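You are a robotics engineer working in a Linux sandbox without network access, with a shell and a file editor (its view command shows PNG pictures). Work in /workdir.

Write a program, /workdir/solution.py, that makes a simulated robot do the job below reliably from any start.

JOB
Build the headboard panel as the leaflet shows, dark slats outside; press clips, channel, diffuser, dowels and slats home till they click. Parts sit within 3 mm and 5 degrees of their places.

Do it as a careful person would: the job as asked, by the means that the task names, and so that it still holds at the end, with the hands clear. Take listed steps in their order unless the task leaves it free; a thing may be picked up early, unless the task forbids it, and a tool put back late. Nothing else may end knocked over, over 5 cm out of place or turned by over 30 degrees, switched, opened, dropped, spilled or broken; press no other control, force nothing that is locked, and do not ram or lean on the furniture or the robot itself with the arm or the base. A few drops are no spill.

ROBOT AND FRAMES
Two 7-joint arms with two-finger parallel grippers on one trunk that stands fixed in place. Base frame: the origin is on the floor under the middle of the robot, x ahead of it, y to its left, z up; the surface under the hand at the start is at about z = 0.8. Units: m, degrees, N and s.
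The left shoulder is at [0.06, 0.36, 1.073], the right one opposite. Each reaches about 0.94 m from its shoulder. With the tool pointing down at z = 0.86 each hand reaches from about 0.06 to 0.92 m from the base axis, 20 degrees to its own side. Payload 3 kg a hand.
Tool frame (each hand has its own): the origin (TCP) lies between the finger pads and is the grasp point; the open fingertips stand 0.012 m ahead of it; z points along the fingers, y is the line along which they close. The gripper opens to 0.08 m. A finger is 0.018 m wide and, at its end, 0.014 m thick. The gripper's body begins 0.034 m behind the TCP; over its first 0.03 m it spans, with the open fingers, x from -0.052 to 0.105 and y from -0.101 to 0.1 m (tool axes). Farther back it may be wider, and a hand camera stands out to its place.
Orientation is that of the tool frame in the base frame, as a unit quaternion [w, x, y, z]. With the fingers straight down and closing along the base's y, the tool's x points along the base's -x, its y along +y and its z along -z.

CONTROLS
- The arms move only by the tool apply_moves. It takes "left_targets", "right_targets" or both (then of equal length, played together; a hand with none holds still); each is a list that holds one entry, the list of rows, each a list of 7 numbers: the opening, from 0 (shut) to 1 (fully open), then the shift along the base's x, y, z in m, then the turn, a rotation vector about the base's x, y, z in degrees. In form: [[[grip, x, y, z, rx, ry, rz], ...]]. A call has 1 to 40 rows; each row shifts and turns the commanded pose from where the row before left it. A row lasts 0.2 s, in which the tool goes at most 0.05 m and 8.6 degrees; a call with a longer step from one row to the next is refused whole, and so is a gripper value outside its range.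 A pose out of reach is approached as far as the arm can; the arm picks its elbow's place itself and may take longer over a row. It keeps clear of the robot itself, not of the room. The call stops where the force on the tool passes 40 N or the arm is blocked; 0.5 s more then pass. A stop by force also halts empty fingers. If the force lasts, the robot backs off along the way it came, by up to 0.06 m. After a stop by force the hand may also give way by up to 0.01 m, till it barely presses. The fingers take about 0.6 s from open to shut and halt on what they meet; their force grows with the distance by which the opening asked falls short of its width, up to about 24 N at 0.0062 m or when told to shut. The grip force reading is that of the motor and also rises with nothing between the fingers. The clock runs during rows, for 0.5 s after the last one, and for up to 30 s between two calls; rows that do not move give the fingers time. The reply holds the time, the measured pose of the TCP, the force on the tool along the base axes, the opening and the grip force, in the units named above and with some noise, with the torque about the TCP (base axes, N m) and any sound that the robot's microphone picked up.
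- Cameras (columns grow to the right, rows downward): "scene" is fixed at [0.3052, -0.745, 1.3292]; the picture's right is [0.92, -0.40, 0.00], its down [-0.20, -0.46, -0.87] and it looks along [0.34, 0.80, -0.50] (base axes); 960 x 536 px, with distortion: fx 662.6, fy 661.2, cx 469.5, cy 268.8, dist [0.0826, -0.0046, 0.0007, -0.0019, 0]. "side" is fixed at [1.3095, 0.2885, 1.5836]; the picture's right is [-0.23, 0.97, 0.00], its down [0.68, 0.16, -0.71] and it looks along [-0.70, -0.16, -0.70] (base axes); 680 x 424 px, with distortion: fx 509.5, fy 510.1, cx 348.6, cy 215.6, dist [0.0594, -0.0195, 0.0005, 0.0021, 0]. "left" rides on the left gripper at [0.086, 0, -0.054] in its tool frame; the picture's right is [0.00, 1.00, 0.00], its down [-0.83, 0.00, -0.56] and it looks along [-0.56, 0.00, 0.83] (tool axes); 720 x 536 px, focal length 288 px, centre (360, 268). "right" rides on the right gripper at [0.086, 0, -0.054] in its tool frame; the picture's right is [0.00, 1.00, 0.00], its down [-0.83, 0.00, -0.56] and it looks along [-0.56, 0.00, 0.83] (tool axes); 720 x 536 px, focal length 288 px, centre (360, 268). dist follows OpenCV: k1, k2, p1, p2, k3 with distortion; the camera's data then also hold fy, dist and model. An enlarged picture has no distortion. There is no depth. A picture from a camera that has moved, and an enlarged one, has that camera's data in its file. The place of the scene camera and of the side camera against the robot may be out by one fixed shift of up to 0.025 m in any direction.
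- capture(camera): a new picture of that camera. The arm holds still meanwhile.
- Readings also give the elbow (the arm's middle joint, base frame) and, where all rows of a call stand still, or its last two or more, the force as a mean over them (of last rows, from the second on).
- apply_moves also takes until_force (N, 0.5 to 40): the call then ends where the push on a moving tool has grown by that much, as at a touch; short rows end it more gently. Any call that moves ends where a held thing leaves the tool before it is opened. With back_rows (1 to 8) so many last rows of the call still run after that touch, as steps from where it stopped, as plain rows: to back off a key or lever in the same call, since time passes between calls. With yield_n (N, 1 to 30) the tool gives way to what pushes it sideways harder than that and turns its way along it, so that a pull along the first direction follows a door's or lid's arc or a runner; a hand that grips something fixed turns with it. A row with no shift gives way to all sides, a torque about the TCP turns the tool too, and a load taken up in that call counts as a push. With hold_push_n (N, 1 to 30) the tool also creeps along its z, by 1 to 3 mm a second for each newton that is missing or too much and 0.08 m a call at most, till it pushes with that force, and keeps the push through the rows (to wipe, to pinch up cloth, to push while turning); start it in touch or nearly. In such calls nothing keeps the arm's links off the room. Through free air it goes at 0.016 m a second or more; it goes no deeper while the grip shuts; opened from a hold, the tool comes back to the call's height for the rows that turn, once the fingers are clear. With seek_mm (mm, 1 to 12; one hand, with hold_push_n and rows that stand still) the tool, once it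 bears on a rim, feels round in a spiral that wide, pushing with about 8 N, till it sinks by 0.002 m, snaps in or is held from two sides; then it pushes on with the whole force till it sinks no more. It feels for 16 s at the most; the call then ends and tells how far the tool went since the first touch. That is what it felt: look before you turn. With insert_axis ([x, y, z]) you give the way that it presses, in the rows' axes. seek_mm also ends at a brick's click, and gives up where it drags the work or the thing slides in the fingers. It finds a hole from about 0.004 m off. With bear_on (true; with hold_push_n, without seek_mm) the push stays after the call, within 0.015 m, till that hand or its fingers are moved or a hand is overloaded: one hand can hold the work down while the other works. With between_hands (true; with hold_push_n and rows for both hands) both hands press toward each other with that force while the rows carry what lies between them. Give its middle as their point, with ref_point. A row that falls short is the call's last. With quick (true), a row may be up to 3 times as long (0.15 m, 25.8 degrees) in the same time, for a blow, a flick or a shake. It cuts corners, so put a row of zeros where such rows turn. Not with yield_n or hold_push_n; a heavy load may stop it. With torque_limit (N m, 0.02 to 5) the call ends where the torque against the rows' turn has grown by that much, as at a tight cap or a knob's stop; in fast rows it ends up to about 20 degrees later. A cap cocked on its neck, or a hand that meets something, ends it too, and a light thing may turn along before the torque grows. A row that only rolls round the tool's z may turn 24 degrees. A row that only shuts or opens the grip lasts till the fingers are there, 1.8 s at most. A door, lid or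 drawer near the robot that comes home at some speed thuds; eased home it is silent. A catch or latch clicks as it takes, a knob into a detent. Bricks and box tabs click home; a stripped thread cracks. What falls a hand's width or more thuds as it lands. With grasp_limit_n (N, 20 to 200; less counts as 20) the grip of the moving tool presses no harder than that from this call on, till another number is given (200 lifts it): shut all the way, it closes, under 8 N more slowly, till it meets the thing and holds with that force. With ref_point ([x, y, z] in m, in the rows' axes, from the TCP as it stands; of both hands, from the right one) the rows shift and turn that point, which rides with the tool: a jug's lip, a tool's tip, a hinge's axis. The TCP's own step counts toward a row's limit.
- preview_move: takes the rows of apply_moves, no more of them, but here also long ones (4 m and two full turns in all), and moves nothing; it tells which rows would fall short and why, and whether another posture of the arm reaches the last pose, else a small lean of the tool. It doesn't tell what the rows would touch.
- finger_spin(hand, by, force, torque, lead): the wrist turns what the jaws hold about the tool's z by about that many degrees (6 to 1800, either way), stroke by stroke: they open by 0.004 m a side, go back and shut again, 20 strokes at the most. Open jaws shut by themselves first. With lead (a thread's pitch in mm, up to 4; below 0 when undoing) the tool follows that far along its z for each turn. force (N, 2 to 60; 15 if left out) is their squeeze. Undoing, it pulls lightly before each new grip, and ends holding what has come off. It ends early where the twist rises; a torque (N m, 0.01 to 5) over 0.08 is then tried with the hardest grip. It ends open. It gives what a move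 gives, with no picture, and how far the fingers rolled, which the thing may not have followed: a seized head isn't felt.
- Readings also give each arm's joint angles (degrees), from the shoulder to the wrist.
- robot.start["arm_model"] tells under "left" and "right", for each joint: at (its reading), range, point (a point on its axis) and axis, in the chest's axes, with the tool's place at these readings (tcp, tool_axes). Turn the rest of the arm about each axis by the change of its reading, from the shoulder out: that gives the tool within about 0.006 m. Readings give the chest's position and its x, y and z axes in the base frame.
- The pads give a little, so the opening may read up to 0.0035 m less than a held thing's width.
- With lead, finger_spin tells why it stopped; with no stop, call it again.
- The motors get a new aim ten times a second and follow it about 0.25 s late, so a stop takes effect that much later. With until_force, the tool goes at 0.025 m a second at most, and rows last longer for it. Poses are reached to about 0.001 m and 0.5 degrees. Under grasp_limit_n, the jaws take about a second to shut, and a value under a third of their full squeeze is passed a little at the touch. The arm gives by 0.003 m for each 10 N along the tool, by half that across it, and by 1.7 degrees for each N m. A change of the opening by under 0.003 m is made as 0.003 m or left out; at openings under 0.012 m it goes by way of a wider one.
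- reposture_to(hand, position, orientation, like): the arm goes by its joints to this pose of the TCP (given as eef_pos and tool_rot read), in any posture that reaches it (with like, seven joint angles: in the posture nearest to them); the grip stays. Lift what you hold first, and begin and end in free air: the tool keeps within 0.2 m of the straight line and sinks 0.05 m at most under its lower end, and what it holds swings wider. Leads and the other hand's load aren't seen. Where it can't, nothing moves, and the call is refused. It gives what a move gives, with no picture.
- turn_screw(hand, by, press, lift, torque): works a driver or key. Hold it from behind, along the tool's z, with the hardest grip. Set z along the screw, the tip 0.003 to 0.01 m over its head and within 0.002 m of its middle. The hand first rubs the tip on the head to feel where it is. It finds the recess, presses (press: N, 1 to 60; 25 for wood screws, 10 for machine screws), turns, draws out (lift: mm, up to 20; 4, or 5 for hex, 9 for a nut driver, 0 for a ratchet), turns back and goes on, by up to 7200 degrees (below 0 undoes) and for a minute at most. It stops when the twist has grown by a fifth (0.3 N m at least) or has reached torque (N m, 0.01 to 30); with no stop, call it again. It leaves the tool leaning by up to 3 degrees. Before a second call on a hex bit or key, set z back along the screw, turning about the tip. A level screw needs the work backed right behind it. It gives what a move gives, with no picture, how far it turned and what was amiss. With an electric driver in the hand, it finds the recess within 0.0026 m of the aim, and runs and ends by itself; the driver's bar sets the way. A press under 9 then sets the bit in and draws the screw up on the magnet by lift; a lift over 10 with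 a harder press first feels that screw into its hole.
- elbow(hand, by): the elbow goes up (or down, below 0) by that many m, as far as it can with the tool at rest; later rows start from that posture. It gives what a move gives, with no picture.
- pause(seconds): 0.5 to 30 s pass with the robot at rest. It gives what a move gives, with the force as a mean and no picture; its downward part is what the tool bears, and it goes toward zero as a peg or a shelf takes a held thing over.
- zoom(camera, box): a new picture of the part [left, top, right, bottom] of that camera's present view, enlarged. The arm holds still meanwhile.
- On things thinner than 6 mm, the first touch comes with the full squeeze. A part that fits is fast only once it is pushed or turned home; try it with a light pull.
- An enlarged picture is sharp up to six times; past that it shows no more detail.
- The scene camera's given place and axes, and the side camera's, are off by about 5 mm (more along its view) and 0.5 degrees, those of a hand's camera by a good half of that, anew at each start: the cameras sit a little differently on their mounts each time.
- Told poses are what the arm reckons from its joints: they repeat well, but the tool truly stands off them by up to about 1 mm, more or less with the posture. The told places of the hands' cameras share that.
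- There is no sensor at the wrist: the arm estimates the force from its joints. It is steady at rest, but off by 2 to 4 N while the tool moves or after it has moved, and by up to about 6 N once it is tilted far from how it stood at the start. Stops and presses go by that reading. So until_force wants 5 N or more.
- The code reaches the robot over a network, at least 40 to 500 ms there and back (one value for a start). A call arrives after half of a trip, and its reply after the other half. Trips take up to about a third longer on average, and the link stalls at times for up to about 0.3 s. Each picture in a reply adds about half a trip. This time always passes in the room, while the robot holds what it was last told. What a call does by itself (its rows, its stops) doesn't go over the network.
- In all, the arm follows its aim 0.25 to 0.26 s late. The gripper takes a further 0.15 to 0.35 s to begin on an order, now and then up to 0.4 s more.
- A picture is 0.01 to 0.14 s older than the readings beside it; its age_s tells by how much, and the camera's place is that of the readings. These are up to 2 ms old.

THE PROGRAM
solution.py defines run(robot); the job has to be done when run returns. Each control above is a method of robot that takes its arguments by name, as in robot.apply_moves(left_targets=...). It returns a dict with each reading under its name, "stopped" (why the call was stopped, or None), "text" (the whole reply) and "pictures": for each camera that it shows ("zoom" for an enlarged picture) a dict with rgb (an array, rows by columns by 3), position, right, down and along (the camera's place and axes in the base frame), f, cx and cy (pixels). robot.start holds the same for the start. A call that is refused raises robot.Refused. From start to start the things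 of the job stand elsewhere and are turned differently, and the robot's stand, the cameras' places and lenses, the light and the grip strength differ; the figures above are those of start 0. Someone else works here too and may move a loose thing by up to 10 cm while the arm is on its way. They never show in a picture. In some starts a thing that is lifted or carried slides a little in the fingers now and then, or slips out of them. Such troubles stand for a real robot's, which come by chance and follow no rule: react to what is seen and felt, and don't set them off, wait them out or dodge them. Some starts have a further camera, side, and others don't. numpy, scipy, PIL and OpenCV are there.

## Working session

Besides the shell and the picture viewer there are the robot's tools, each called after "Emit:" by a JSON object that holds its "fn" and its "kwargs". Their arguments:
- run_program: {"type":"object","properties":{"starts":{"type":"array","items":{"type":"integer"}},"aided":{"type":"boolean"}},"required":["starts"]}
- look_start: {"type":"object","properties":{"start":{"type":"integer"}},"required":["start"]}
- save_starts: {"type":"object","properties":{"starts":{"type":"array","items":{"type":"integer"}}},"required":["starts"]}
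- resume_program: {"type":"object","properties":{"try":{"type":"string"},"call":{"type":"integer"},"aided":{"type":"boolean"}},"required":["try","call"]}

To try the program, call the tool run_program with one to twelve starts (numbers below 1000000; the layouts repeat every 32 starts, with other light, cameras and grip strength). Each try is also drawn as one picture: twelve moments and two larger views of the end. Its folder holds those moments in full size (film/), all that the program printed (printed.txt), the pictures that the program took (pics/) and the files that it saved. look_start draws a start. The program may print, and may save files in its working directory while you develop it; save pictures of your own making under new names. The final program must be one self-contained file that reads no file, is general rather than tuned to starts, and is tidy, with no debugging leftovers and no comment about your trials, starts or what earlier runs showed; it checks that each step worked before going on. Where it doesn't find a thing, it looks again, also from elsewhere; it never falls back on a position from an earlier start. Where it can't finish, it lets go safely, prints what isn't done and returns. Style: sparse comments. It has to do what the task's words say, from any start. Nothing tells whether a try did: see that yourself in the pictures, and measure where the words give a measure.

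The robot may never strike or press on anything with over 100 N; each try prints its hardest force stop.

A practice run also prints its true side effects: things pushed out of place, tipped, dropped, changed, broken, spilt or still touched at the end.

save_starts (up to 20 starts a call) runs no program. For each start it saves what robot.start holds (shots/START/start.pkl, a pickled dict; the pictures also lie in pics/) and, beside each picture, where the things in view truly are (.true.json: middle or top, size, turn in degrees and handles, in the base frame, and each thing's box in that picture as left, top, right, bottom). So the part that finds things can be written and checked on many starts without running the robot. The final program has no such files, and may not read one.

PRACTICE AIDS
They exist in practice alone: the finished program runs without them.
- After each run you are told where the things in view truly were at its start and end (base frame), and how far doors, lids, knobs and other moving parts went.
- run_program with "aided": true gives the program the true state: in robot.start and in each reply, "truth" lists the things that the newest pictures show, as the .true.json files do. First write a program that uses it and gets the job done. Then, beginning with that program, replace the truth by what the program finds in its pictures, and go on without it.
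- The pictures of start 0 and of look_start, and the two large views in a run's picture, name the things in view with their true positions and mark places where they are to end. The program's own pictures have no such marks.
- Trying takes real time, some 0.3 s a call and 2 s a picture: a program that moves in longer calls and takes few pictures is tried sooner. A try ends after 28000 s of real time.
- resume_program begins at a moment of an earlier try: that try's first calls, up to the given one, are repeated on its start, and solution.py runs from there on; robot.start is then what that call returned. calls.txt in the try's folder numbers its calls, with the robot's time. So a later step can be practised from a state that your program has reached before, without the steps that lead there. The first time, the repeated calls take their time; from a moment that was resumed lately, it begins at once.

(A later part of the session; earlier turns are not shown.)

```bash
cd /workdir && cat src/e_find.py src/g_plan.py
```

```text
MAT, TABLE = -18 * MM, -27 * MM
AREA = vec(-0.2, -0.66), vec(0.28, 0.70)


def mat_tone(views, board):
    """Colour of the mat, which serves as the camera's grey card."""
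    grid = level_grid((-0.14, -0.42), (0.13, 0.42), 5 * MM, MAT).reshape(-1, 3)
    points = board @ grid[abs(grid[:, 1]) > 0.15]
    rgb = np.concatenate([sample(v.smooth(0.7), v.project(points[in_sight(v, points)])[0]) for v in views])
    found = np.log(rgb + 4) @ TONES
    return np.median(found[found[:, 1] < np.percentile(found[:, 1], 40)], 0)


def plan_view(views, grid, layers):
    """Mean over the pictures of what layers(view, pixels) gives on a level grid; steep views count most."""
    total, weights = np.zeros(grid.shape, np.float32), np.full(grid.shape[:2], 1e-3, np.float32)
    coarse = grid[::8, ::8]
    for view in views:
        seen = in_sight(view, coarse.reshape(-1, 3)).reshape(coarse.shape[:2])
        seen = ndi.binary_erosion(seen, border_value=1) * unit(view.camera.p - coarse)[..., 2] ** 6
        weight = np.kron(np.float32(seen), np.ones((8, 8), np.float32))[:len(grid), :grid.shape[1]]
        for box in ndi.find_objects(np.uint8(weight > 0)):
            total[box] += np.dstack(layers(view, view.project(grid[box])[0])) * weight[box][..., None]
            weights[box] += weight[box]
    return total / weights[..., None]


def outlines(maps, length, width, angles):
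    """Places (row, column, angle) where a rectangle's edges and colour show, the best first."""
    rows, columns = np.nonzero(cv2.blur(maps[..., 2], (int(width),) * 2) > 0.25)
    if not len(rows):
        return []
    spots, found = np.c_[columns, rows].astype(float), []
    half_length, half_width = int(round(length / 2)), int(round(width / 2))
    for angle in angles:
        c, s = np.cos(np.radians(angle)), np.sin(np.radians(angle))
        axes = np.array([[s, c], [c, -s]])
        low, high = (spots @ axes.T).min(0) - width, (spots @ axes.T).max(0) + width
        a, b, colour = cv2.split(cv2.warpAffine(maps, np.c_[axes, -low], tuple(np.int32(high - low))))
        lengthwise = a * np.float32(c * c - s * s) - b * np.float32(2 * c * s)
        sides = cv2.blur(lengthwise, (2 * half_length + 1, 1))
        ends = cv2.blur(-lengthwise, (1, 2 * half_width - 1))
        left, right = np.roll(sides, half_width, 0), np.roll(sides, -half_width, 0)
        score = np.minimum(left, right) + 0.3 * (left + right + np.roll(ends, half_length, 1) + np.roll(ends, -half_length, 1))
        score = (score + 0.5) * cv2.blur(colour, (2 * half_length - 1, 2 * half_width - 1))
        for v, u in np.argwhere((score == cv2.dilate(score, np.ones((2 * half_width + 1,) * 2))) & (score > 0.4)):
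            found.append((score[v, u], *((vec(u, v) + low) @ axes)[::-1], angle))
    return sorted(found, reverse=True)


def colour_share(shape, pose, views, others, shade):
    top = {DOWEL: 0, CLIP: -6 * MM}.get(shape, shape.size[2] / 2)
    points = pose @ np.array([[x * shape.size[0], y * shape.size[1], top]
                              for x in np.linspace(-.42, .42, 12) for y in (-.25, .25)])
    found = np.concatenate([view.likeness(shape, view.project(points[in_sight(view, points, others)])[0], shade)
                            for view in views])
    return found.sum() / (len(found) + 1)


def proposals(shape, views, board, base, others):
    """Poses where the part may lie on this level, the likeliest first."""
    step, turn_step = (1.25 * MM, 15) if shape.rod else (2 * MM, 3)
    grid = board @ level_grid(AREA[0], AREA[1] - (0.07 * shape.rod, 0), step, base + shape.size[2] * (0.6 if shape.rod else 1))
    maps = plan_view(views, grid, lambda v, uv: [*edge_field(sample(v.smooth(1), uv), 0.15), v.likeness(shape, uv)])
    for thing in others:
        maps[..., 2][thing.covers(grid)] = 0
    poses = []
    for score, row, column, angle in outlines(maps, *shape.size[:2] / step, range(0, 180, turn_step)):
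        pose = board @ Pose([*(AREA[0] + step * vec(row, column)), base + shape.size[2] / 2], rz(angle))
        if all(np.linalg.norm((pose.p - p.p) @ p.R / shape.size) > 0.4 or abs(wrap(pose.yaw - p.yaw, 180)) > 3 * turn_step
               for p in poses):
            poses.append(pose)
        if len(poses) > 30:
            break
    return poses


def clip_proposals(views, board, base, others):
    """Small grey things with edges in all directions."""
    def layers(view, uv):
        a, b = edge_field(view.smooth(1), 0.15)
        return cv2.split(sample(np.dstack([a, b, np.hypot(a, b)]), uv) * view.likeness(CLIP, uv)[..., None].astype(np.float32))

    grid = board @ level_grid(AREA[0], (0.17, AREA[1][1]), 1.5 * MM, base + 8 * MM)
    maps = plan_view(views, grid, layers)
    for thing in others:
        maps[thing.covers(grid, 2 * MM)] = 0
    a, b, strength = cv2.split(cv2.GaussianBlur(maps, (0, 0), 5))
    return [Pose(p, board.R) for p in peaks(strength - np.hypot(a, b), grid, 0.25)]


def upright_proposals(views, board, base, others):
    """Places where the top of a standing dowel shows."""
    grid = board @ level_grid(*AREA, 1.5 * MM, base + DOWEL.size[0])
    colour = plan_view(views, grid, lambda view, uv: [view.likeness(DOWEL, uv, 0.2)] * 3)[..., 0]
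    score = ndi.gaussian_filter(colour, 1.5) - ndi.gaussian_filter(colour, 4)
    for thing in others:
        score[thing.covers(grid, 2 * MM)] = 0
    return [Pose(p - UP * DOWEL.size[0] / 2, ry(90)) for p in peaks(score, grid, 0.2)]


def near(things, pose, distance):
    return [t for t in things if t.covers(pose.p, distance) or t.shape.name == "table"]


def best_views(shape, pose, views, others, count=4):
    points = pose @ (shape.corners * [0.9, 0.5, 0] + UP * shape.size[2] * 0.3)
    worth = [in_sight(v, points, others).mean() * unit(v.camera.p - pose.p)[2] ** 2 for v in views]
    return [views[k] for k in np.argsort(worth)[::-1][:count] if worth[k] > 0.25 * max(worth)]


def scan(shape, poses, shifts, views, blur, others=(), count=1):
    """The best of all poses and shifts; at most one for each pose."""
    scores = np.array([support(shape, pose, views, blur, shifts, others) for pose in poses])
    return [poses[k].moved(shifts[scores[k].argmax()]) for k in np.argsort(-scores.max(1))[:count]]


def merit(shape, pose, views, others, blur, shade=0.3):
    return support(shape, pose, views, blur, others=others)[0] * min(colour_share(shape, pose, views, others, shade) / 0.65, 1)


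def clip_poses(p):
    """A clip at this place in all the ways in which it may rest."""
    rests = [rz(yaw) @ R for R, span in ((rx(0), 180), (rx(180), 180), (ry(90), 360), (rx(90), 360)) for yaw in range(0, span, 15)]
    return [Pose(p, R) for R in rests + [ry(tilt) @ R for tilt in (-55, -38, -20, 30) for R in rests[:12]]]


def floor_under(pose, things):
    return max(t.top for t in things if t.shape.name == "table" or t.shape.name in ("board", "mat") and t.covers(pose.p))


def best_fit(shape, fits, views, others, blur):
    """The fit that the pictures bear out best, with its merit; lying flat is preferred where it suits them too."""
    sunk = lambda pose: shape is CLIP and any(t.distance(pose @ (0.7 * shape.corners)).min() < 0 for t in others)
    pose, worth = max(((p, merit(shape, p, views, others, blur) * (1 - 0.3 * sunk(p))) for p in fits), key=lambda pair: pair[1])
    if shape.rod and worth < 0.7:
        upright = Pose([*pose.p[:2], floor_under(pose, others) + shape.size[0] / 2], ry(90))
        upright = scan(shape, [upright], MM * lattice(steps(21, 1.5), steps(21, 1.5), (0,)), views, 1.2 * MM, others)[0]
        upright = fit_pose(shape, upright, views, (2, 1, 0.6), (1, 3, 3, 0.01, 0.5, 0.5), others)[0]
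        if merit(shape, upright, views, others, blur) > worth:
            return upright, merit(shape, upright, views, others, blur)
    flat = Pose([*pose.p[:2], floor_under(pose, others) + shape.size[2] / 2], rz(pose.yaw))
    if abs(flat.p[2] - pose.p[2]) < 4 * MM and (abs(pose.R[2, 0]) < 0.2 if shape.rod else pose.R[2, 2] > 0.96):
        flat = fit_pose(shape, flat, views, (2, 1, 0.6), (3, 3, 0.03, 0.01, 0.01, 3), others)[0]
        flat_worth = merit(shape, flat, views, others, blur)
        if flat_worth > worth - 0.04 and not sunk(flat):
            return flat, max(worth, flat_worth)
    if shape.rod and abs(pose.R[2, 0]) < 0.7:
        ends = (pose @ Pose([x, 0, 0]) for x in (-13 * MM, 13 * MM))
        pose = pose.moved(UP * np.clip(max(floor_under(end, others) + 4.5 * MM - end.p[2] for end in ends), 0, 3 * MM))
    return pose, worth


def refine(shape, pose, views, others):
    """The pose fitted to the survey's pictures, and how well they bear it out."""
    others = near(others, pose, shape.size[0] / 2 + 0.03)
    views = best_views(shape, pose, views, others)
    if len(views) < 2:
        return pose, 0.0
    if shape is CLIP:
        tries = scan(CLIP, clip_poses(pose.p), MM * lattice(steps(12, 2), steps(12, 2), (-9, -4.5, 0)), views, 1.2 * MM, count=7)
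    else:
        turns = lattice(steps(10, 5), steps(28, 14)) if shape.rod else lattice(steps(1.2, 1.2), (0,))
        tries = [Pose(pose.p, rz(yaw) @ pose.R @ ry(pitch)) for yaw, pitch in turns]
        shifts = MM * lattice(steps(6, 2), steps(3, 1.5), steps(6, 2)) @ pose.R.T
        tries = scan(shape, tries, shifts, views, 1.5 * MM, others, 1 + 2 * shape.rod)
    slack = {DOWEL: (5, 5, 5, 0.01, 15, 10), CLIP: (3, 3, 3, 8, 8, 8)}.get(shape, (5, 5, 5, 4, 4, 3))
    return best_fit(shape, [fit_pose(shape, p, views, (3, 1.5, 1), slack, others)[0] for p in tries], views, others, MM)


def refine_close(shape, pose, views, others):
    """The pose fitted to close pictures, and how well they bear it out."""
    slack = {DOWEL: (5, 5, 5, 0.01, 15, 10), CLIP: (3, 3, 3, 8, 8, 8)}.get(shape, (5, 5, 5, 8, 4, 3))
    turns = lattice((0,), steps(32, 8)) if shape.rod else lattice(steps(8, 8), steps(1, 1) * (8 if shape is CLIP else 1))
    tries = [pose @ Pose([0, 0, 0], rx(roll) @ rz(yaw)) for roll, yaw in turns]
    tries = [pose] + scan(shape, tries, MM * lattice(steps(8, 1.3), steps(6, 1.3), steps(6, 1.3)) @ pose.R.T, views, MM, others, 2)
    if shape is CLIP:
        tries += scan(CLIP, clip_poses(pose.p), MM * lattice(steps(12, 1.5), steps(12, 1.5), steps(4, 2)), views, 1.2 * MM, count=8)
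    return best_fit(shape, [fit_pose(shape, p, views, (2.5, 1.2, 0.6), slack, others)[0] for p in tries], views, others, 0.4 * MM)


def refine_held(shape, held, view):
    """The part's pose between the pads, where it may have slid or pivoted, and how well the picture bears it out."""
    long = shape.size[0] > 0.1
    shifts = MM * lattice(steps(45 if long else 9, 1), (0,), steps(8, 1)) @ view.tool.R.T
    pivots = [view.tool @ Pose([0, 0, 0], ry(angle)) @ held for angle in (steps(12, 1.5) if long else steps(24, 6))]
    slack = (3, 0.5, 3, 0.01, 4, 0.5) if shape.rod else (3, 0.5, 2, 0.7, 3, 0.5)
    tries = [view.tool @ held] + scan(shape, pivots, shifts, [view], 0.7 * MM, count=2)
    if shape.rod:
        tries += scan(shape, pivots, shifts / 3, [view], 0.7 * MM, count=2)
    fits = [fit_pose(shape, p, [view], (1.5, 0.8, 0.5), slack) for p in tries]
    merits = [quality ** 2 if shape.rod else support(shape, p, [view], 0.35 * MM)[0] for p, quality in fits]
    doubts = [0.03 * (k > 0) + np.linalg.norm((p.p - tries[0].p) @ view.tool.R * (20 if shape.rod else vec(1, 0, 12)))
              for k, (p, _) in enumerate(fits)]
    best = np.argmax(np.subtract(merits, doubts))
    return view.tool.inv() @ fits[best][0], merits[best]


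def refine_placed(shape, home, view, others):
    """The pose of a part that should be in its home, and how well the picture bears it out."""
    shifts = MM * lattice(steps(6 if shape is BAR else 1, 1), (0,), np.arange(0, 10))
    slack = (4, 0.5, 0.5, 0.01, 2, 2) if shape.rod else (2 if shape.size[0] > 0.1 else 0.5, 0.5, 4, 1, 2, 0.5)
    tries = [home] + scan(shape, [home], shifts, [view], 0.5 * MM, others)
    fits = [fit_pose(shape, p, [view], (1.5, 0.8), slack, others)[0] for p in tries]
    merits = [merit(shape, p, [view], others, 0.4 * MM, 1.2) for p in fits]
    best = np.argmax(merits + vec(0.03, 0))
    return fits[best], merits[best]


def find_loose(views, board, fixed, wanted, mirages=()):
    """The loose things in the survey's pictures, so many of each shape as are wanted; known mirages rank last."""
    things = []
    for shape in (RACK, RAIL, PALE, DARK, BAR, DIFFUSER, DOWEL, CHANNEL, CLIP):
        found = []
        for base in (MAT, TABLE, 0.0, 0.02):
            if sum(worth > 0.72 for _, worth in found) >= wanted[shape]:
                break
            floor = board.p[2] + (min(base, MAT) if shape.rod else base) + 3 * MM
            above = [t for t in fixed + things if t.top > floor and t.shape.name not in ("mat", "board" if base >= 0 else "")]
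            guesses = (clip_proposals(views, board, base, above) if shape is CLIP
                       else proposals(shape, views, board, base, above))[:wanted[shape] + 4]
            if shape is DOWEL:
                guesses += upright_proposals(views, board, base, above)[:wanted[shape] + 2]
            if shape is DOWEL and base == MAT:
                guesses += [t.pose @ Pose([x, 0, 10 * MM], ry(90)) for t in things if t.shape is RACK for x in RACK.holes[:, 0]]
            for guess in guesses:
                if sum(worth > 0.78 for _, worth in found) < wanted[shape]:
                    pose, worth = refine(shape, guess, views, fixed + things)
                    doubt = 0.15 * any(t.shape is shape and np.linalg.norm(t.pose.p - pose.p) < 0.012 for t in mirages)
                    doubt += 0.05 * (abs(pose.R[2, 0]) > 0.85)
                    found = distinct(shape, found + [(pose, max(worth - doubt, min(worth, 0.63)))], fixed + things)
        things += [Thing(shape, pose, worth) for pose, worth in found[:wanted[shape]]]
    return things


def distinct(shape, found, others):
    """The good finds, without those that share their room with a better one."""
    kept = []
    for pose, worth in sorted(found, key=lambda pair: -pair[1]):
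        core = pose @ (np.linspace(-0.4, 0.4, 9)[:, None] * vec(shape.size[0], 0, 0))
        rivals = [t for t in others if t.shape is not RACK or abs(pose.R[2, 0]) < 0.9] + [Thing(shape, p) for p, _ in kept]
        afloat = shape.rod and min(t.distance(core).min() for t in others) > 10 * MM
        if worth > 0.62 and not afloat and all(np.mean(t.distance(core) < 2 * MM) < 0.35 for t in rivals):
            kept.append((pose, worth))
    return kept


def fixtures():
    """The board with its pins and studs, the jig's corners, the mat and the table."""
    boxes = [("board", 0, 0, -9, 240, 250, 18), ("mat", -5, 0, -22.5, 290, 850, 9), ("table", 400, 0, -77, 1200, 2400, 100)]
    for x, y in lattice((-1, 1), (-1, 1)):
        boxes += [("jig", 111 * x, 131 * y, -15, 40, 10, 6), ("jig", 126 * x, 111 * y, -15, 10, 30, 6),
                  ("pin", 108 * x, 78 * y, 8, 6, 6, 16)]
    boxes += [("stud", x, 0, 2, 6, 6, 4) for x in (-55, 55)]
    return [Thing(Shape(name, box[3:]), Pose(MM * vec(*box[:3]))) for name, *box in boxes]


# In mm: depths of grip, the grip's place along the part, and the heights over its home at which it is
# still free and at which it has surely entered.
Fitting = namedtuple("Fitting", "bites offset free entered clicks")
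FITTINGS = {RAIL: Fitting((15, 11, 7), 0, 16, 12, False),
            CLIP: Fitting((12, 9), 0, 5, 2.5, True),
            CHANNEL: Fitting((11, 8, 5.5), 15, 18, 8, True),
            BAR: Fitting((5,), 15, 4, 1.8, False),
            DIFFUSER: Fitting((8, 5.5), 15, 6, 2.5, True),
            DOWEL: Fitting((12,), 0, 12, 8.5, True),
            PALE: Fitting((11, 8, 5.5), 0, 22, 16, True),
            DARK: Fitting((11, 8, 5.5), 0, 22, 16, True)}
STEPS = [(RAIL, [Pose(MM * vec(x, 0, 11), rz(90)) for x in (108, -108)]),
         (CLIP, [Pose(MM * vec(x, 0, 8)) for x in (55, -55)]),
         (CHANNEL, [Pose(11.5 * MM * UP)]),
         (BAR, [Pose(10 * MM * UP)]),
         (DIFFUSER, [Pose(22.5 * MM * UP)]),
         (DOWEL, [Pose(ring + 3 * MM * UP, ry(90)) for ring in RINGS]),
         (PALE, [Pose(MM * vec(0, y, 9)) for y in (-52, 52)]),
         (DARK, [Pose(MM * vec(0, y, 9)) for y in (-104, 104)])]
FIXTURES = fixtures()
KEEP_OUT = [Thing(Shape("tools", (300, 700, 70)), Pose(MM * vec(330, -500, 8))),
            Thing(Shape("leaflet", (100, 540, 300)), Pose(MM * vec(305, 110, 78), ry(30)))]
SAFE, RIM = 58 * MM, 19 * MM
FINGER = MM * np.array([(x, y, z) for x in np.linspace(-9, 9, 7) for y, z in (
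    *((y, 12.4) for y in np.linspace(0, 14.2, 6)), *lattice((0, 7, 14.2), (8.5, 4.5, 0.5)),
    (9, -5.6), (18, -5.6), (23, -9.6), (28, -13.6), (36, -21))])
GRIPPER_BODY = MM * np.r_[lattice((-52, 0, 40), (-101, -50, 0, 50, 101), (-34,)), lattice((80, 105), (-25, 25), (-44,))]
DOWEL_ALONG = Pose((TIP + 3 * MM) * UP, ry(-90))

# Width: what the pads hold, if known; span: what they have to pass; ready: the part can be fitted from this grip.
Grip = namedtuple("Grip", "tool width span liking ready opening margin", defaults=(0.0, 0.0))


def room(points, obstacles):
    """Least distance from the obstacles for each set of points."""
    middle = points.reshape(-1, 3).mean(0)
    radius = np.linalg.norm(points - middle, axis=-1).max() + 0.01
    gaps = [t.distance(points).min(-1) for t in obstacles if t.distance(middle) < radius]
    return np.min(gaps + [np.full(points.shape[:-2], 0.01)], 0)


def fingers(opening):
    return np.stack([(FINGER + [0, opening / 2, 0]) * [1, side, 1] for side in (-1, 1)])


def leeway(points, obstacles):
    """Room beside the points; the surface under them may be nearer."""
    below, beside = room(points, obstacles), room(points + 4 * MM * UP, obstacles)
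    return np.where(below > 0.6 * MM, np.minimum(beside, below + 2.5 * MM), -1.0)


def frame(x, y):
    y = unit(y - x * (x @ y))
    return np.c_[x, y, np.cross(x, y)]


def level_frame(axis):
    """A frame with x along the axis and y level."""
    return frame(axis, np.cross(UP, axis) + [0, 1e-6, 0])


def stands(thing):
    return thing.shape.rod and abs(thing.pose.R[2, 0]) > 0.85


def tilt_of(tool):
    return np.degrees(np.arcsin(tool.R[2, 0]))


def levelling_tilt(shape, held):
    """The tool's tilt at which the held part is level, or a dowel upright."""
    x, _, z = held.R[:, 0] if shape.rod else -held.R[:, 2]
    angle = np.degrees(np.arctan2(-x, z))
    if not shape.rod:
        return angle
    if abs(held.R[1, 0]) > 0.7:
        return 0.0
    return wrap(angle, 180) if abs(wrap(angle, 180)) < 30 else wrap(angle - 90, 180)


def bar_grips(thing):
    shape, fitting, pose = thing.shape, FITTINGS[thing.shape], thing.pose
    if pose.R[2, 2] < 0.8:
        return
    for R, dislike in ((pose.R, 0), (level_frame(pose.R[:, 0]), 1))[:1 + (abs(pose.R[2, 1]) > 0.1)]:
        span = abs(R[:, 1] @ pose.R) @ shape.size
        for flip, (k, bite), shift, tilt in product((0, 180), enumerate(fitting.bites), steps(75, 15), (0, -15)[:1 + (shape is RAIL)]):
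            offset = fitting.offset + shift
            local = Pose(vec(-offset * MM, 0, shape.size[2] / 2 + TIP - bite * MM), ry(tilt) @ DOWN)
            if abs(offset) <= 60:
                yield Grip(Pose(pose.p, R @ rz(flip)) @ local, shape.size[1], span, -dislike - k - abs(shift) / 20 + tilt / 12,
                           abs(offset) <= (60 if shape is RAIL else 30))


def clip_grips(thing):
    pose = thing.pose
    axis = 1 if abs(pose.R[2, 1]) < 0.7 else 0
    for sign, level, tilt, depth in product((1, -1), (True, False), (None, 0, -15, 15), (4, 1.5, -1)):
        y = sign * unit(pose.R[:, axis] * [1, 1, 0 if level else 1])
        z = -pose.R[:, 2] if tilt is None else turn(tilt * y) @ -UP
        R = np.roll(frame(y, z), 1, 1)
        tool = Pose(pose.p - R[:, 2] * (TIP - depth * MM), R)
        if R[2, 2] > -0.8 or tilt_of(tool) < -20 or abs(y[2]) > 0.35:
            continue
        lean = levelling_tilt(CLIP, tool.inv() @ pose)
        ready = axis == 1 and abs(lean) < 5 and depth > 0
        left = abs(lean - np.clip(lean, -20, 33))
        yield Grip(tool, CLIP.size[axis], abs(y @ pose.R) @ CLIP.size, depth / 2 - 2 - left / 8 - abs(lean) / 20, ready)


def dowel_grips(thing):
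    p, axis = thing.pose.p, thing.pose.R[:, 0]
    if stands(thing):
        for roll in range(0, 360, 30):
            R = level_frame(-axis * np.sign(axis[2])) @ rx(roll)
            yield Grip(Pose(p, R) @ DOWEL_ALONG.inv(), 10 * MM, 10 * MM, 3, True)
        return
    for sign, share in product((1, -1), (1, 0.5, 0)[:1 if abs(axis[2]) < 0.05 else 3]):
        base = Pose(p, level_frame(sign * unit(axis * [1, 1, share])))
        aligned = (1 - share) * abs(axis[2]) < 0.06
        for offset, depth, swivel in product((12, 14, 10, 17, 5, 0), (3.5, 2), (0, 15, -15, 30, -30)):
            tool = base @ Pose(vec(-offset * MM, 0, TIP - depth * MM - (1 - share) * sign * axis[2] * offset * MM), rz(swivel) @ DOWN)
            span = 10 * MM / np.cos(np.radians(swivel)) + 18 * MM * abs(np.tan(np.radians(swivel)))
            if offset + abs(swivel) / 5 <= 17:
                yield Grip(tool, 10 * MM, span, depth - 3.5 - abs(offset - 12) / 5 - (swivel / 13) ** 2,
                           aligned and 10 <= offset <= 14 and abs(swivel) <= 15)
        for offset, depth, swivel in product((0, 3, -3, 5.5, -5.5), (3.5, 1.5, -1), steps(30, 10)):
            tool = base @ Pose([0, 0, 0], rz(90 + swivel)) @ Pose(vec(offset * MM, 0, TIP - depth * MM), DOWN)
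            if aligned and abs(offset) + abs(swivel) / 4 < 11.5:
                yield Grip(tool, None, (31 if swivel else 30) * MM, min(depth / 2, 3 * depth) - 2 - abs(offset) / 4 - (swivel / 16) ** 2, False)


def all_grips(thing):
    maker = {DOWEL: dowel_grips, CLIP: clip_grips}.get(thing.shape, bar_grips)
    return [g for g in maker(thing) if -22 < tilt_of(g.tool) < 35]


def free_grips(thing, obstacles, scoop=False):
    """The ways to take the thing that leave the fingers room; scooping ones may take a neighbour of its kind along."""
    grips = [g._replace(ready=False, width=None) if scoop else g for g in all_grips(thing)]
    if not grips:
        return []
    gaps = MM * vec(5, 3.5, 2.2, 1.3, 0.6, 12, 16, 20, 24)[:9 if scoop else 4]
    points = np.array([[g.tool @ fingers(g.span + 2 * gap) for gap in gaps] for g in grips])
    margins = np.minimum(leeway(points, obstacles), gaps[:, None])
    if scoop:
        margins = np.minimum(margins, leeway(points[:, 4], [t for t in obstacles if t.shape is not thing.shape])[:, None] + 0.5 * MM)
    body = room(np.array([g.tool @ GRIPPER_BODY for g in grips]), obstacles)
    free = []
    for grip, margin, clear in zip(grips, margins, body):
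        near_gap, far_gap = gaps[margin.argmax(0)]
        least = margin.max(0).min()
        if least > (0.2 if scoop else 1) * MM and clear > 4 * MM and grip.span + near_gap + far_gap < 0.078:
            free.append(grip._replace(tool=grip.tool @ Pose([0, (far_gap - near_gap) / 2, 0]), margin=least,
                                      opening=grip.span + near_gap + far_gap, liking=grip.liking + 2 * min(least / MM, 3.5)))
    return free


def squared(shape, held):
    """The part's pose in the hand once the pads have centred it and turned it square."""
    if shape.rod:
        axis = held.R[:, 0]
        if abs(axis[1]) > 0.8:
            return Pose(held.p * [1, 0, 1], rz(90))
        sign = np.sign(axis[2] if abs(axis[2]) > 0.7 else axis[0])
        return Pose(held.p * [1, 0, 1], frame(unit(sign * axis * [1, 0, 1]), vec(0, 1, 0)))
    axis = held.R[:, abs(held.R[1]).argmax()]
    swing = np.cross(axis * np.sign(axis[1]), [0, 1, 0])
    R = turn(unit(swing) * np.degrees(np.arcsin(np.linalg.norm(swing)))) @ held.R
    return Pose(held.p * [1, 0, 1], R)


def ways_home(hand, shape, held, homes, obstacles):
    """The homes that the hand can bring the held part to, each with the part's and the tool's pose there."""
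    turns = [rx(a) for a in range(0, 360, 45)] if shape.rod else [rz(0), rz(180)]
    ways = []
    for home, R in product(homes, turns):
        part = home @ Pose([0, 0, 0], R)
        tool = hand.board @ part @ held.inv()
        if hand.reaches(tool, 0.706) and -20 < tilt_of(tool) < 30:
            if shape is BAR or room(tool @ fingers(shape.size[1] + 5 * MM), obstacles).min() > 0.5 * MM:
                facing = abs(wrap(hand.yaw_for(tool) + (90 * hand.side if shape is RAIL else 0)))
                ways.append((facing / 90 + 100 * max(hand.stretch(tool) - 0.69, 0), home, part))
    return [way[1:] for way in sorted(ways, key=lambda way: way[0])]
```

```bash
cd /workdir && sed -n 1,290p src/h_job.py
```

```text
class Attempt:
    """One part on its way into one home."""

    def __init__(self, hand, home):
        self.hand, self.home, self.snaps, self.seated = hand, home, Hand.snaps, False

    @property
    def felt(self):
        return self.seated or Hand.snaps > self.snaps


class Job:
    def __init__(self, robot):
        self.robot = robot
        self.hands = [Hand(robot, "right"), Hand(robot, "left")]
        self.loose, self.placed, self.letdowns, self.mirages = [], [], [], []
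        self.wanted = {RACK: 1, **{shape: len(homes) for shape, homes in STEPS}}
        self.board, self.tried = Pose([0.6, 0, 0.827]), None

    def partner(self, hand):
        return self.hands[hand is self.hands[0]]

    def built(self, board):
        return [Thing(t.shape, board @ t.pose) for t in FIXTURES + self.placed]

    def obstacles(self, hand, without=None):
        return (self.built(hand.board) + [Thing(t.shape, hand.board @ t.pose) for t in KEEP_OUT]
                + [t for t in self.loose if t is not without])

    def over(self, hand, pose, height=0.0):
        """The tool's pose drawn back along the fingers to a level where it can move about."""
        rise = max(self.board.p[2] + SAFE + height - pose.p[2], 0)
        return pose.moved(pose.R[:, 2] * rise / pose.R[2, 2])

    def park(self, hand):
        rest = downward([0.45, self.board.p[1] + hand.side * 0.48, 1.06])
        if hand.pose.R[2, 2] > -0.75:
            hand.repose(downward(hand.aim.p + [0, hand.side * 0.08, 0.02]))
        if not hand.is_at(rest, 5):
            hand.go(self.over(hand, hand.aim), rest)
        if max(abs(hand.joints[2]), abs(hand.joints[4])) > 30:
            hand.repose(rest)

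    def prepare(self):
        for hand in self.hands:
            self.park(hand)
        for hand in self.hands:
            for attempt in range(3):
                try:
                    calibrate(hand)
                    break
                except Trouble:
                    if attempt == 2:
                        raise
            self.board = hand.board
            self.park(hand)
        self.survey()

    def survey(self, wide=False):
        """Looks over the whole bench with both hands and lists what lies loose."""
        stations = ((-.085, .02), (.06, .02), (.06, .22), (-.085, .22), (-.085, .42), (.06, .42))
        if wide:
            stations = ((-.12, .1), (.0, .1), (.12, .1), (.12, .32), (.0, .32), (-.12, .32), (-.12, .54), (.0, .54), (.12, .54))
        views = []
        for hand in self.hands:
            self.park(self.partner(hand))
            hand.set_opening(0 if hand.holds else 0.08)
            own = []
            for x, y in stations:
                hand.go(self.over(hand, hand.aim), hand.within_reach(downward(hand.board @ vec(x, hand.side * y, 0.2))))
                own.append(hand.look())
            hand.neutral = mat_tone(own, hand.board)
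            for view in own:
                view.neutral = hand.neutral
            views += own
            self.park(hand)
        self.loose = find_loose(views, self.board, self.built(self.board), self.wanted, self.mirages)
        log("survey", [(t.shape.name, *np.round(self.board.inv() @ t.pose.p / MM).astype(int).tolist(), round(float(t.worth), 2)) for t in self.loose])  # DEV

    def reachable_homes(self, hand, thing, held, homes):
        """Homes that the part can go to straight from this grip, by way of the other hand for a lying dowel."""
        if thing.shape.rod and abs(held.R[2, 0]) < 0.7:
            hand, held = self.partner(hand), DOWEL_ALONG
        return [home for home, _ in ways_home(hand, thing.shape, held, homes, self.built(hand.board))]

    def options(self, hand, thing, homes, scoop=False):
        """The best grips on a thing: one for fitting it at once, one for moving it."""
        best = {}
        for grip in sorted(free_grips(thing, self.obstacles(hand, thing), scoop), key=lambda g: -g.liking):
            if not hand.reaches(grip.tool, 0.712):
                continue
            score = grip.liking - 60 * max(hand.stretch(grip.tool) - 0.68, 0) - abs(wrap(hand.yaw_for(grip.tool))) / 200
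            score -= 3 * sum(h is hand and np.linalg.norm(t.p - grip.tool.p) < 0.015 and t.R[:, 0] @ grip.tool.R[:, 0] > 0.9
                             for h, t in self.letdowns)
            score -= 3 * max(-hand.side * (grip.tool.p[1] - self.board.p[1]) / 0.3, 0) ** 2
            if score > best.get(False, (-99,))[0]:
                best[False] = (score, grip)
            if grip.ready and score > best.get(True, (-99,))[0]:
                if self.reachable_homes(hand, thing, squared(thing.shape, grip.tool.inv() @ thing.pose), homes):
                    best[True] = (score, grip)
        return [(score + (5 + 5 * thing.moved) * direct, hand, thing, grip, direct) for direct, (score, grip) in best.items()]

    def choose(self, things, homes, hands=None):
        """The best of all ways to go on, or None."""
        for scoop in (False, True):
            plans = [plan for thing in things for hand in hands or self.hands for plan in self.options(hand, thing, homes, scoop)]
            if plans:
                break
        scarce = [hand for hand in self.hands if things and things[0].shape.rod and len(homes) > len(
            {id(home) for home, _ in ways_home(hand, DOWEL, DOWEL_ALONG, homes, [])})]
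        on_board = [t for t in things if FIXTURES[0].covers(self.board.inv() @ t.pose.p)]
        bonus = lambda hand, thing, direct: (4 * (direct and hand in scarce and hand.side < 0) + 10 * (thing.worth > 0.7)
                                             + 8 * (thing in on_board))
        return max(plans, key=lambda plan: plan[0] + bonus(plan[1], plan[2], plan[4]), default=None)

    def inspect(self, hand, thing, grip):
        """Takes two close pictures and fits the thing and its neighbours to them."""
        shape = thing.shape
        upright = self.over(hand, downward(grip.tool.p, hand.yaw_for(grip.tool)))
        aside = upright.R[:, 1] * np.sign(upright.R[:, 1] @ (hand.shoulder - upright.p))
        first = upright.moved(0.045 * aside - 0.03 * upright.R[:, 0] + UP * (0.09 if shape.size[0] > 0.1 else 0.035))
        self.park(self.partner(hand))
        if hand.width < 0.05:
            hand.set_opening(0.07)
        views = []
        for station in (first, upright):
            hand.go(self.over(hand, hand.aim), hand.within_reach(station))
            views.append(hand.look(thing.pose @ shape.corners, 0.03 if thing.moved else 0.022))
        others = near([t for t in self.built(hand.board) + self.loose if t is not thing], thing.pose, shape.size[0] / 2 + 0.03)
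        before = thing.pose
        thing.pose, thing.worth = refine_close(shape, thing.pose, views, others)
        log("inspect", hand.name, shape.name, show(self.board.inv() @ thing.pose), "moved %.1f worth %.2f last %.2f" % (np.linalg.norm(before.p - thing.pose.p) / MM, thing.worth, merit(shape, thing.pose, views[1:], others, 0.6 * MM)))  # DEV
        if thing.worth < 0.53 or merit(shape, thing.pose, views[1:], others, 0.6 * MM) < 0.65 * thing.worth:
            self.letdowns.append((hand, grip.tool))
            self.mirages.append(Thing(shape, before))
            raise Trouble("the %s is not where it was" % shape.name)
        for other in self.loose:
            if other is not thing and other.distance(grip.tool.p) < 0.035:
                slack = (1.5, 1.5, 1.5, 0.01, 4, 4) if other.shape.rod else (1, 1.5, 1.5, 3, 0.5, 0.5)
                other.pose = fit_pose(other.shape, other.pose, views, (2, 1), slack, [thing])[0]

    def pick(self, hand, thing, grip):
        """Grips and lifts the thing; returns its pose in the hand."""
        tool, shape = grip.tool, thing.shape
        self.letdowns.append((hand, tool))
        hand.grip = grip.opening / 0.08
        hand.go(self.over(hand, tool))
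        if grip.margin < 3 * MM:
            entry = tool.moved(-tool.R[:, 2] * (0.02 if shape.size[0] > 0.1 else 0.014))
            if hand.creep(entry):
                hand.settle(entry, 0.35)
        if not hand.creep(tool):
            raise Trouble("something is in the way of the fingers at the " + shape.name)
        hand.settle(tool, 0.7)
        hand.set_opening(0)
        log("picked", hand.name, shape.name, "width %.1f of %.1f" % (hand.width / MM, (grip.width or 0) / MM), "off", (hand.pose.p - tool.p) / MM)  # DEV
        if not hand.holds or grip.width and not -4 * MM < hand.width - grip.width < 2.5 * MM:
            hand.set_opening(grip.opening)
            raise Trouble("the grip on the %s is not right" % shape.name)
        held = squared(shape, hand.pose.inv() @ thing.pose)
        if shape.rod and abs(held.R[1, 0]) > 0.8 and hand.width < 22 * MM:
            held = Pose(held.p)
        self.loose.remove(thing)
        hand.load = Thing(shape, held)
        if not hand.creep(hand.aim.moved((-tool.R[:, 2] if stands(thing) else UP) * 0.016), 9):
            hand.set_opening(grip.opening)
            raise Trouble("the %s does not come along" % shape.name)
        self.carry(hand, Pose(self.over(hand, hand.aim).p * UP + hand.aim.p * [1, 1, 0], hand.aim.R), step=0.025)
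        self.letdowns.pop()

    def carry(self, hand, *goals, step=0.04):
        hand.go(*goals, step=step)
        if not hand.holds:
            raise Trouble("the %s has slipped out" % hand.load.shape.name)

    def check_load(self, hand, view=None):
        """Measures how the part sits in the fingers."""
        load = hand.load
        view = view or hand.look(hand.pose @ load.pose @ load.shape.corners, 0.012)
        before = load.pose  # DEV
        load.pose, load.worth = refine_held(load.shape, load.pose, view)
        log("held", hand.name, load.shape.name, before.p / MM, "->", load.pose.p / MM, "turn", rotvec(load.pose.R @ before.R.T), "worth %.2f" % load.worth)  # DEV
        if load.worth < 0.5:
            raise Trouble("the %s is not seen well in the hand" % load.shape.name)

    def useful_holds(self, thing, homes):
        """Hands and tool poses, in the thing's frame, from which it can be fitted."""
        tools = [thing.pose.inv() @ grip.tool for grip in all_grips(thing) if grip.ready and grip.liking > -3.9]
        return [(hand, tool) for hand, tool in product(self.hands, tools)
                if self.reachable_homes(hand, thing, squared(thing.shape, tool.inv()), homes)]

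    def spots(self, hand):
        """Tool and part poses for setting the load down on something flat, near and roomy ones first."""
        shape, held = hand.load.shape, hand.load.pose
        tilt = np.clip(levelling_tilt(shape, held), -20, 33)
        obstacles, spots = self.obstacles(hand), []
        for yaw in (0, 90, -90, 180):
            R = hand.board.R @ downward(UP, yaw, tilt).R
            extent = abs(hand.board.R.T @ R @ held.R) @ shape.size / 2
            lift = max(MM - extent[2] - ((fingers(hand.width) - held.p) @ R[2]).min(), 0)
            places = lattice(steps(0.12, 0.015), steps(0.42, 0.015))
            edge = abs(places) + extent[:2]
            on_board = (edge < vec(0.118, 0.126) - (0.015 if shape.size[0] < 0.1 else -0.002)).all(1)
            on_mat = (edge < (0.135, 0.41)).all(1) & (abs(places[:, 1]) - extent[1] > 0.15)
            off_holes = np.linalg.norm(places[:, None] - RINGS[:, :2], axis=-1).min(1) > 0.02
            middles = hand.board @ np.c_[places, extent[2] + MAT * on_mat][on_mat | on_board & off_holes]
            cores = middles[:, None] + np.outer(np.linspace(-0.5, 0.5, 13), R @ held.R[:, 0]) * shape.size[0]
            clear = np.min([np.where(t.top > middles[:, 2] - extent[2] + MM, t.distance(cores).min(1), 1) for t in obstacles], 0)
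            for middle, gap in zip(middles, clear - shape.size[1] / 2):
                part = Pose(middle, R @ held.R)
                tool = part.moved(UP * lift) @ held.inv()
                if gap > 2 * MM and hand.reaches(tool):
                    spots.append((np.linalg.norm(tool.p - hand.pose.p) + abs(yaw) / 3000 + 10 * max(0.028 - gap, 0), tool, part))
        return [spot[1:] for spot in sorted(spots, key=lambda spot: spot[0])]

    def resting_place(self, hand, homes):
        """A tool pose that sets the load down where it can be gripped for fitting, and the thing as it will lie."""
        shape, obstacles = hand.load.shape, self.obstacles(hand)
        hull = lattice(*(np.linspace(-s / 2, s / 2, int(s / 0.005) + 2) for s in shape.size))
        found, holds = [], None
        for tool, part in self.spots(hand):
            lying = Thing(shape, part if shape is not CLIP else Pose(part.p, rz(tool.yaw)))
            holds = self.useful_holds(lying, homes) if holds is None else holds
            takers = {h for h, grip in holds if h.reaches(lying.pose @ grip, 0.695)}
            points = np.r_[part @ hull + 3 * MM * UP, (tool @ fingers(hand.width + 0.012)).reshape(-1, 3) + 1.5 * MM * UP]
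            if (takers or not found) and min(leeway(points, obstacles), room(tool @ GRIPPER_BODY, obstacles)) > 3 * MM:
                scores = [plan[0] for h in takers for plan in self.options(h, lying, homes) if plan[4]]
                found.append((max(scores, default=-99) - len(found) / 10, tool, lying))
                if not holds or found[-1][0] > 9.5 or len(found) > 15:
                    break
        if found:
            return max(found, key=lambda spot: spot[0])[1:]
        tool = Pose([*self.board.p[:2] + (0, hand.side * 0.07), self.board.p[2] + TIP], hand.aim.R)
        return tool, Thing(shape, tool @ hand.load.pose)

    def set_down(self, hand, homes):
        tool, thing = self.resting_place(hand, homes)
        log("set down", hand.name, thing.shape.name, show(self.board.inv() @ thing.pose), "tilt %.0f" % tilt_of(tool))  # DEV
        self.carry(hand, self.over(hand, hand.aim), tool.moved(UP * (self.over(hand, tool).p[2] - tool.p[2])))
        if hand.creep(tool.moved(UP * 6 * MM)):
            hand.feel(tool.moved(-UP * 1.5 * MM), 1.5 * MM, 5)
        self.let_go(hand, 0.012)
        self.loose.append(thing)
        self.tried, thing.moved = None, True

    def let_go(self, hand, extra):
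        """Opens the fingers and draws them back; where they drag something along, they open farther."""
        hand.load, clear = None, self.over(hand, hand.aim)
        for _ in range(3):
            hand.set_opening(hand.width + extra)
            hand.ease()
            if hand.feel(clear, 5 * MM, 6):
                break
            log("   drag", hand.force, hand.stopped)  # DEV
        hand.go(clear, step=0.02)

    def hand_over(self, giver):
        """Passes a dowel that lies across one hand's fingers on, so that it points along the other's."""
        taker, side = self.partner(giver), giver.side
        meeting = vec(self.board.p[0], self.board.p[1] / 2, self.board.p[2] + 0.085)
        offer = downward(meeting, -90 * side, -45)
        offer = offer.moved(-offer.R @ giver.load.pose.p)
        approach = offer.moved(vec(0, side * 0.03, 0.04))
        self.carry(giver, downward(approach.p))
        giver.repose(approach, leaning=True)
        self.carry(giver, offer)
        self.check_load(giver)
        if not can_pass(giver.load.pose):
            giver.repose(downward(approach.p))
            return False
        dowel = taker.board @ giver.board.inv() @ giver.pose @ giver.load.pose
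        R = downward(meeting, 90 * side, -45).R
        back = Pose(dowel.p - R[:, 2] * 0.095, R)
        taker.grip = 0.3
        taker.go(downward(back.p - [0, side * 0.05, 0]))
        taker.repose(back, leaning=True)
        taker.go(Pose(dowel.p - R[:, 2] * 0.038, R), step=0.02)
        view = taker.look(dowel @ DOWEL.corners, 0.015)
        seen, quality = fit_pose(DOWEL, dowel, [view], (2, 1, 0.5), (1, 1, 1, 0.01, 1, 1), [Thing(FINGERTIPS, giver.pose @ Pose(UP * MM))])
        log("offer", (seen.p - dowel.p) @ R / MM, "q %.2f" % quality)  # DEV
        if quality < 0.5:
            raise Trouble("the dowel is not seen in the other hand")
        goal = Pose(seen.p - R[:, 2] * (TIP + max(3 * MM, 13.5 * MM + giver.load.pose.p[0])), R)
        if not taker.creep(goal):
            raise Trouble("the hands are in each other's way")
        taker.settle(goal, 0.4)
        taker.set_opening(0)
        if not taker.holds:
            raise Trouble("the dowel was not taken over")
        taker.load, giver.load = Thing(DOWEL, squared(DOWEL, taker.pose.inv() @ seen)), None
```

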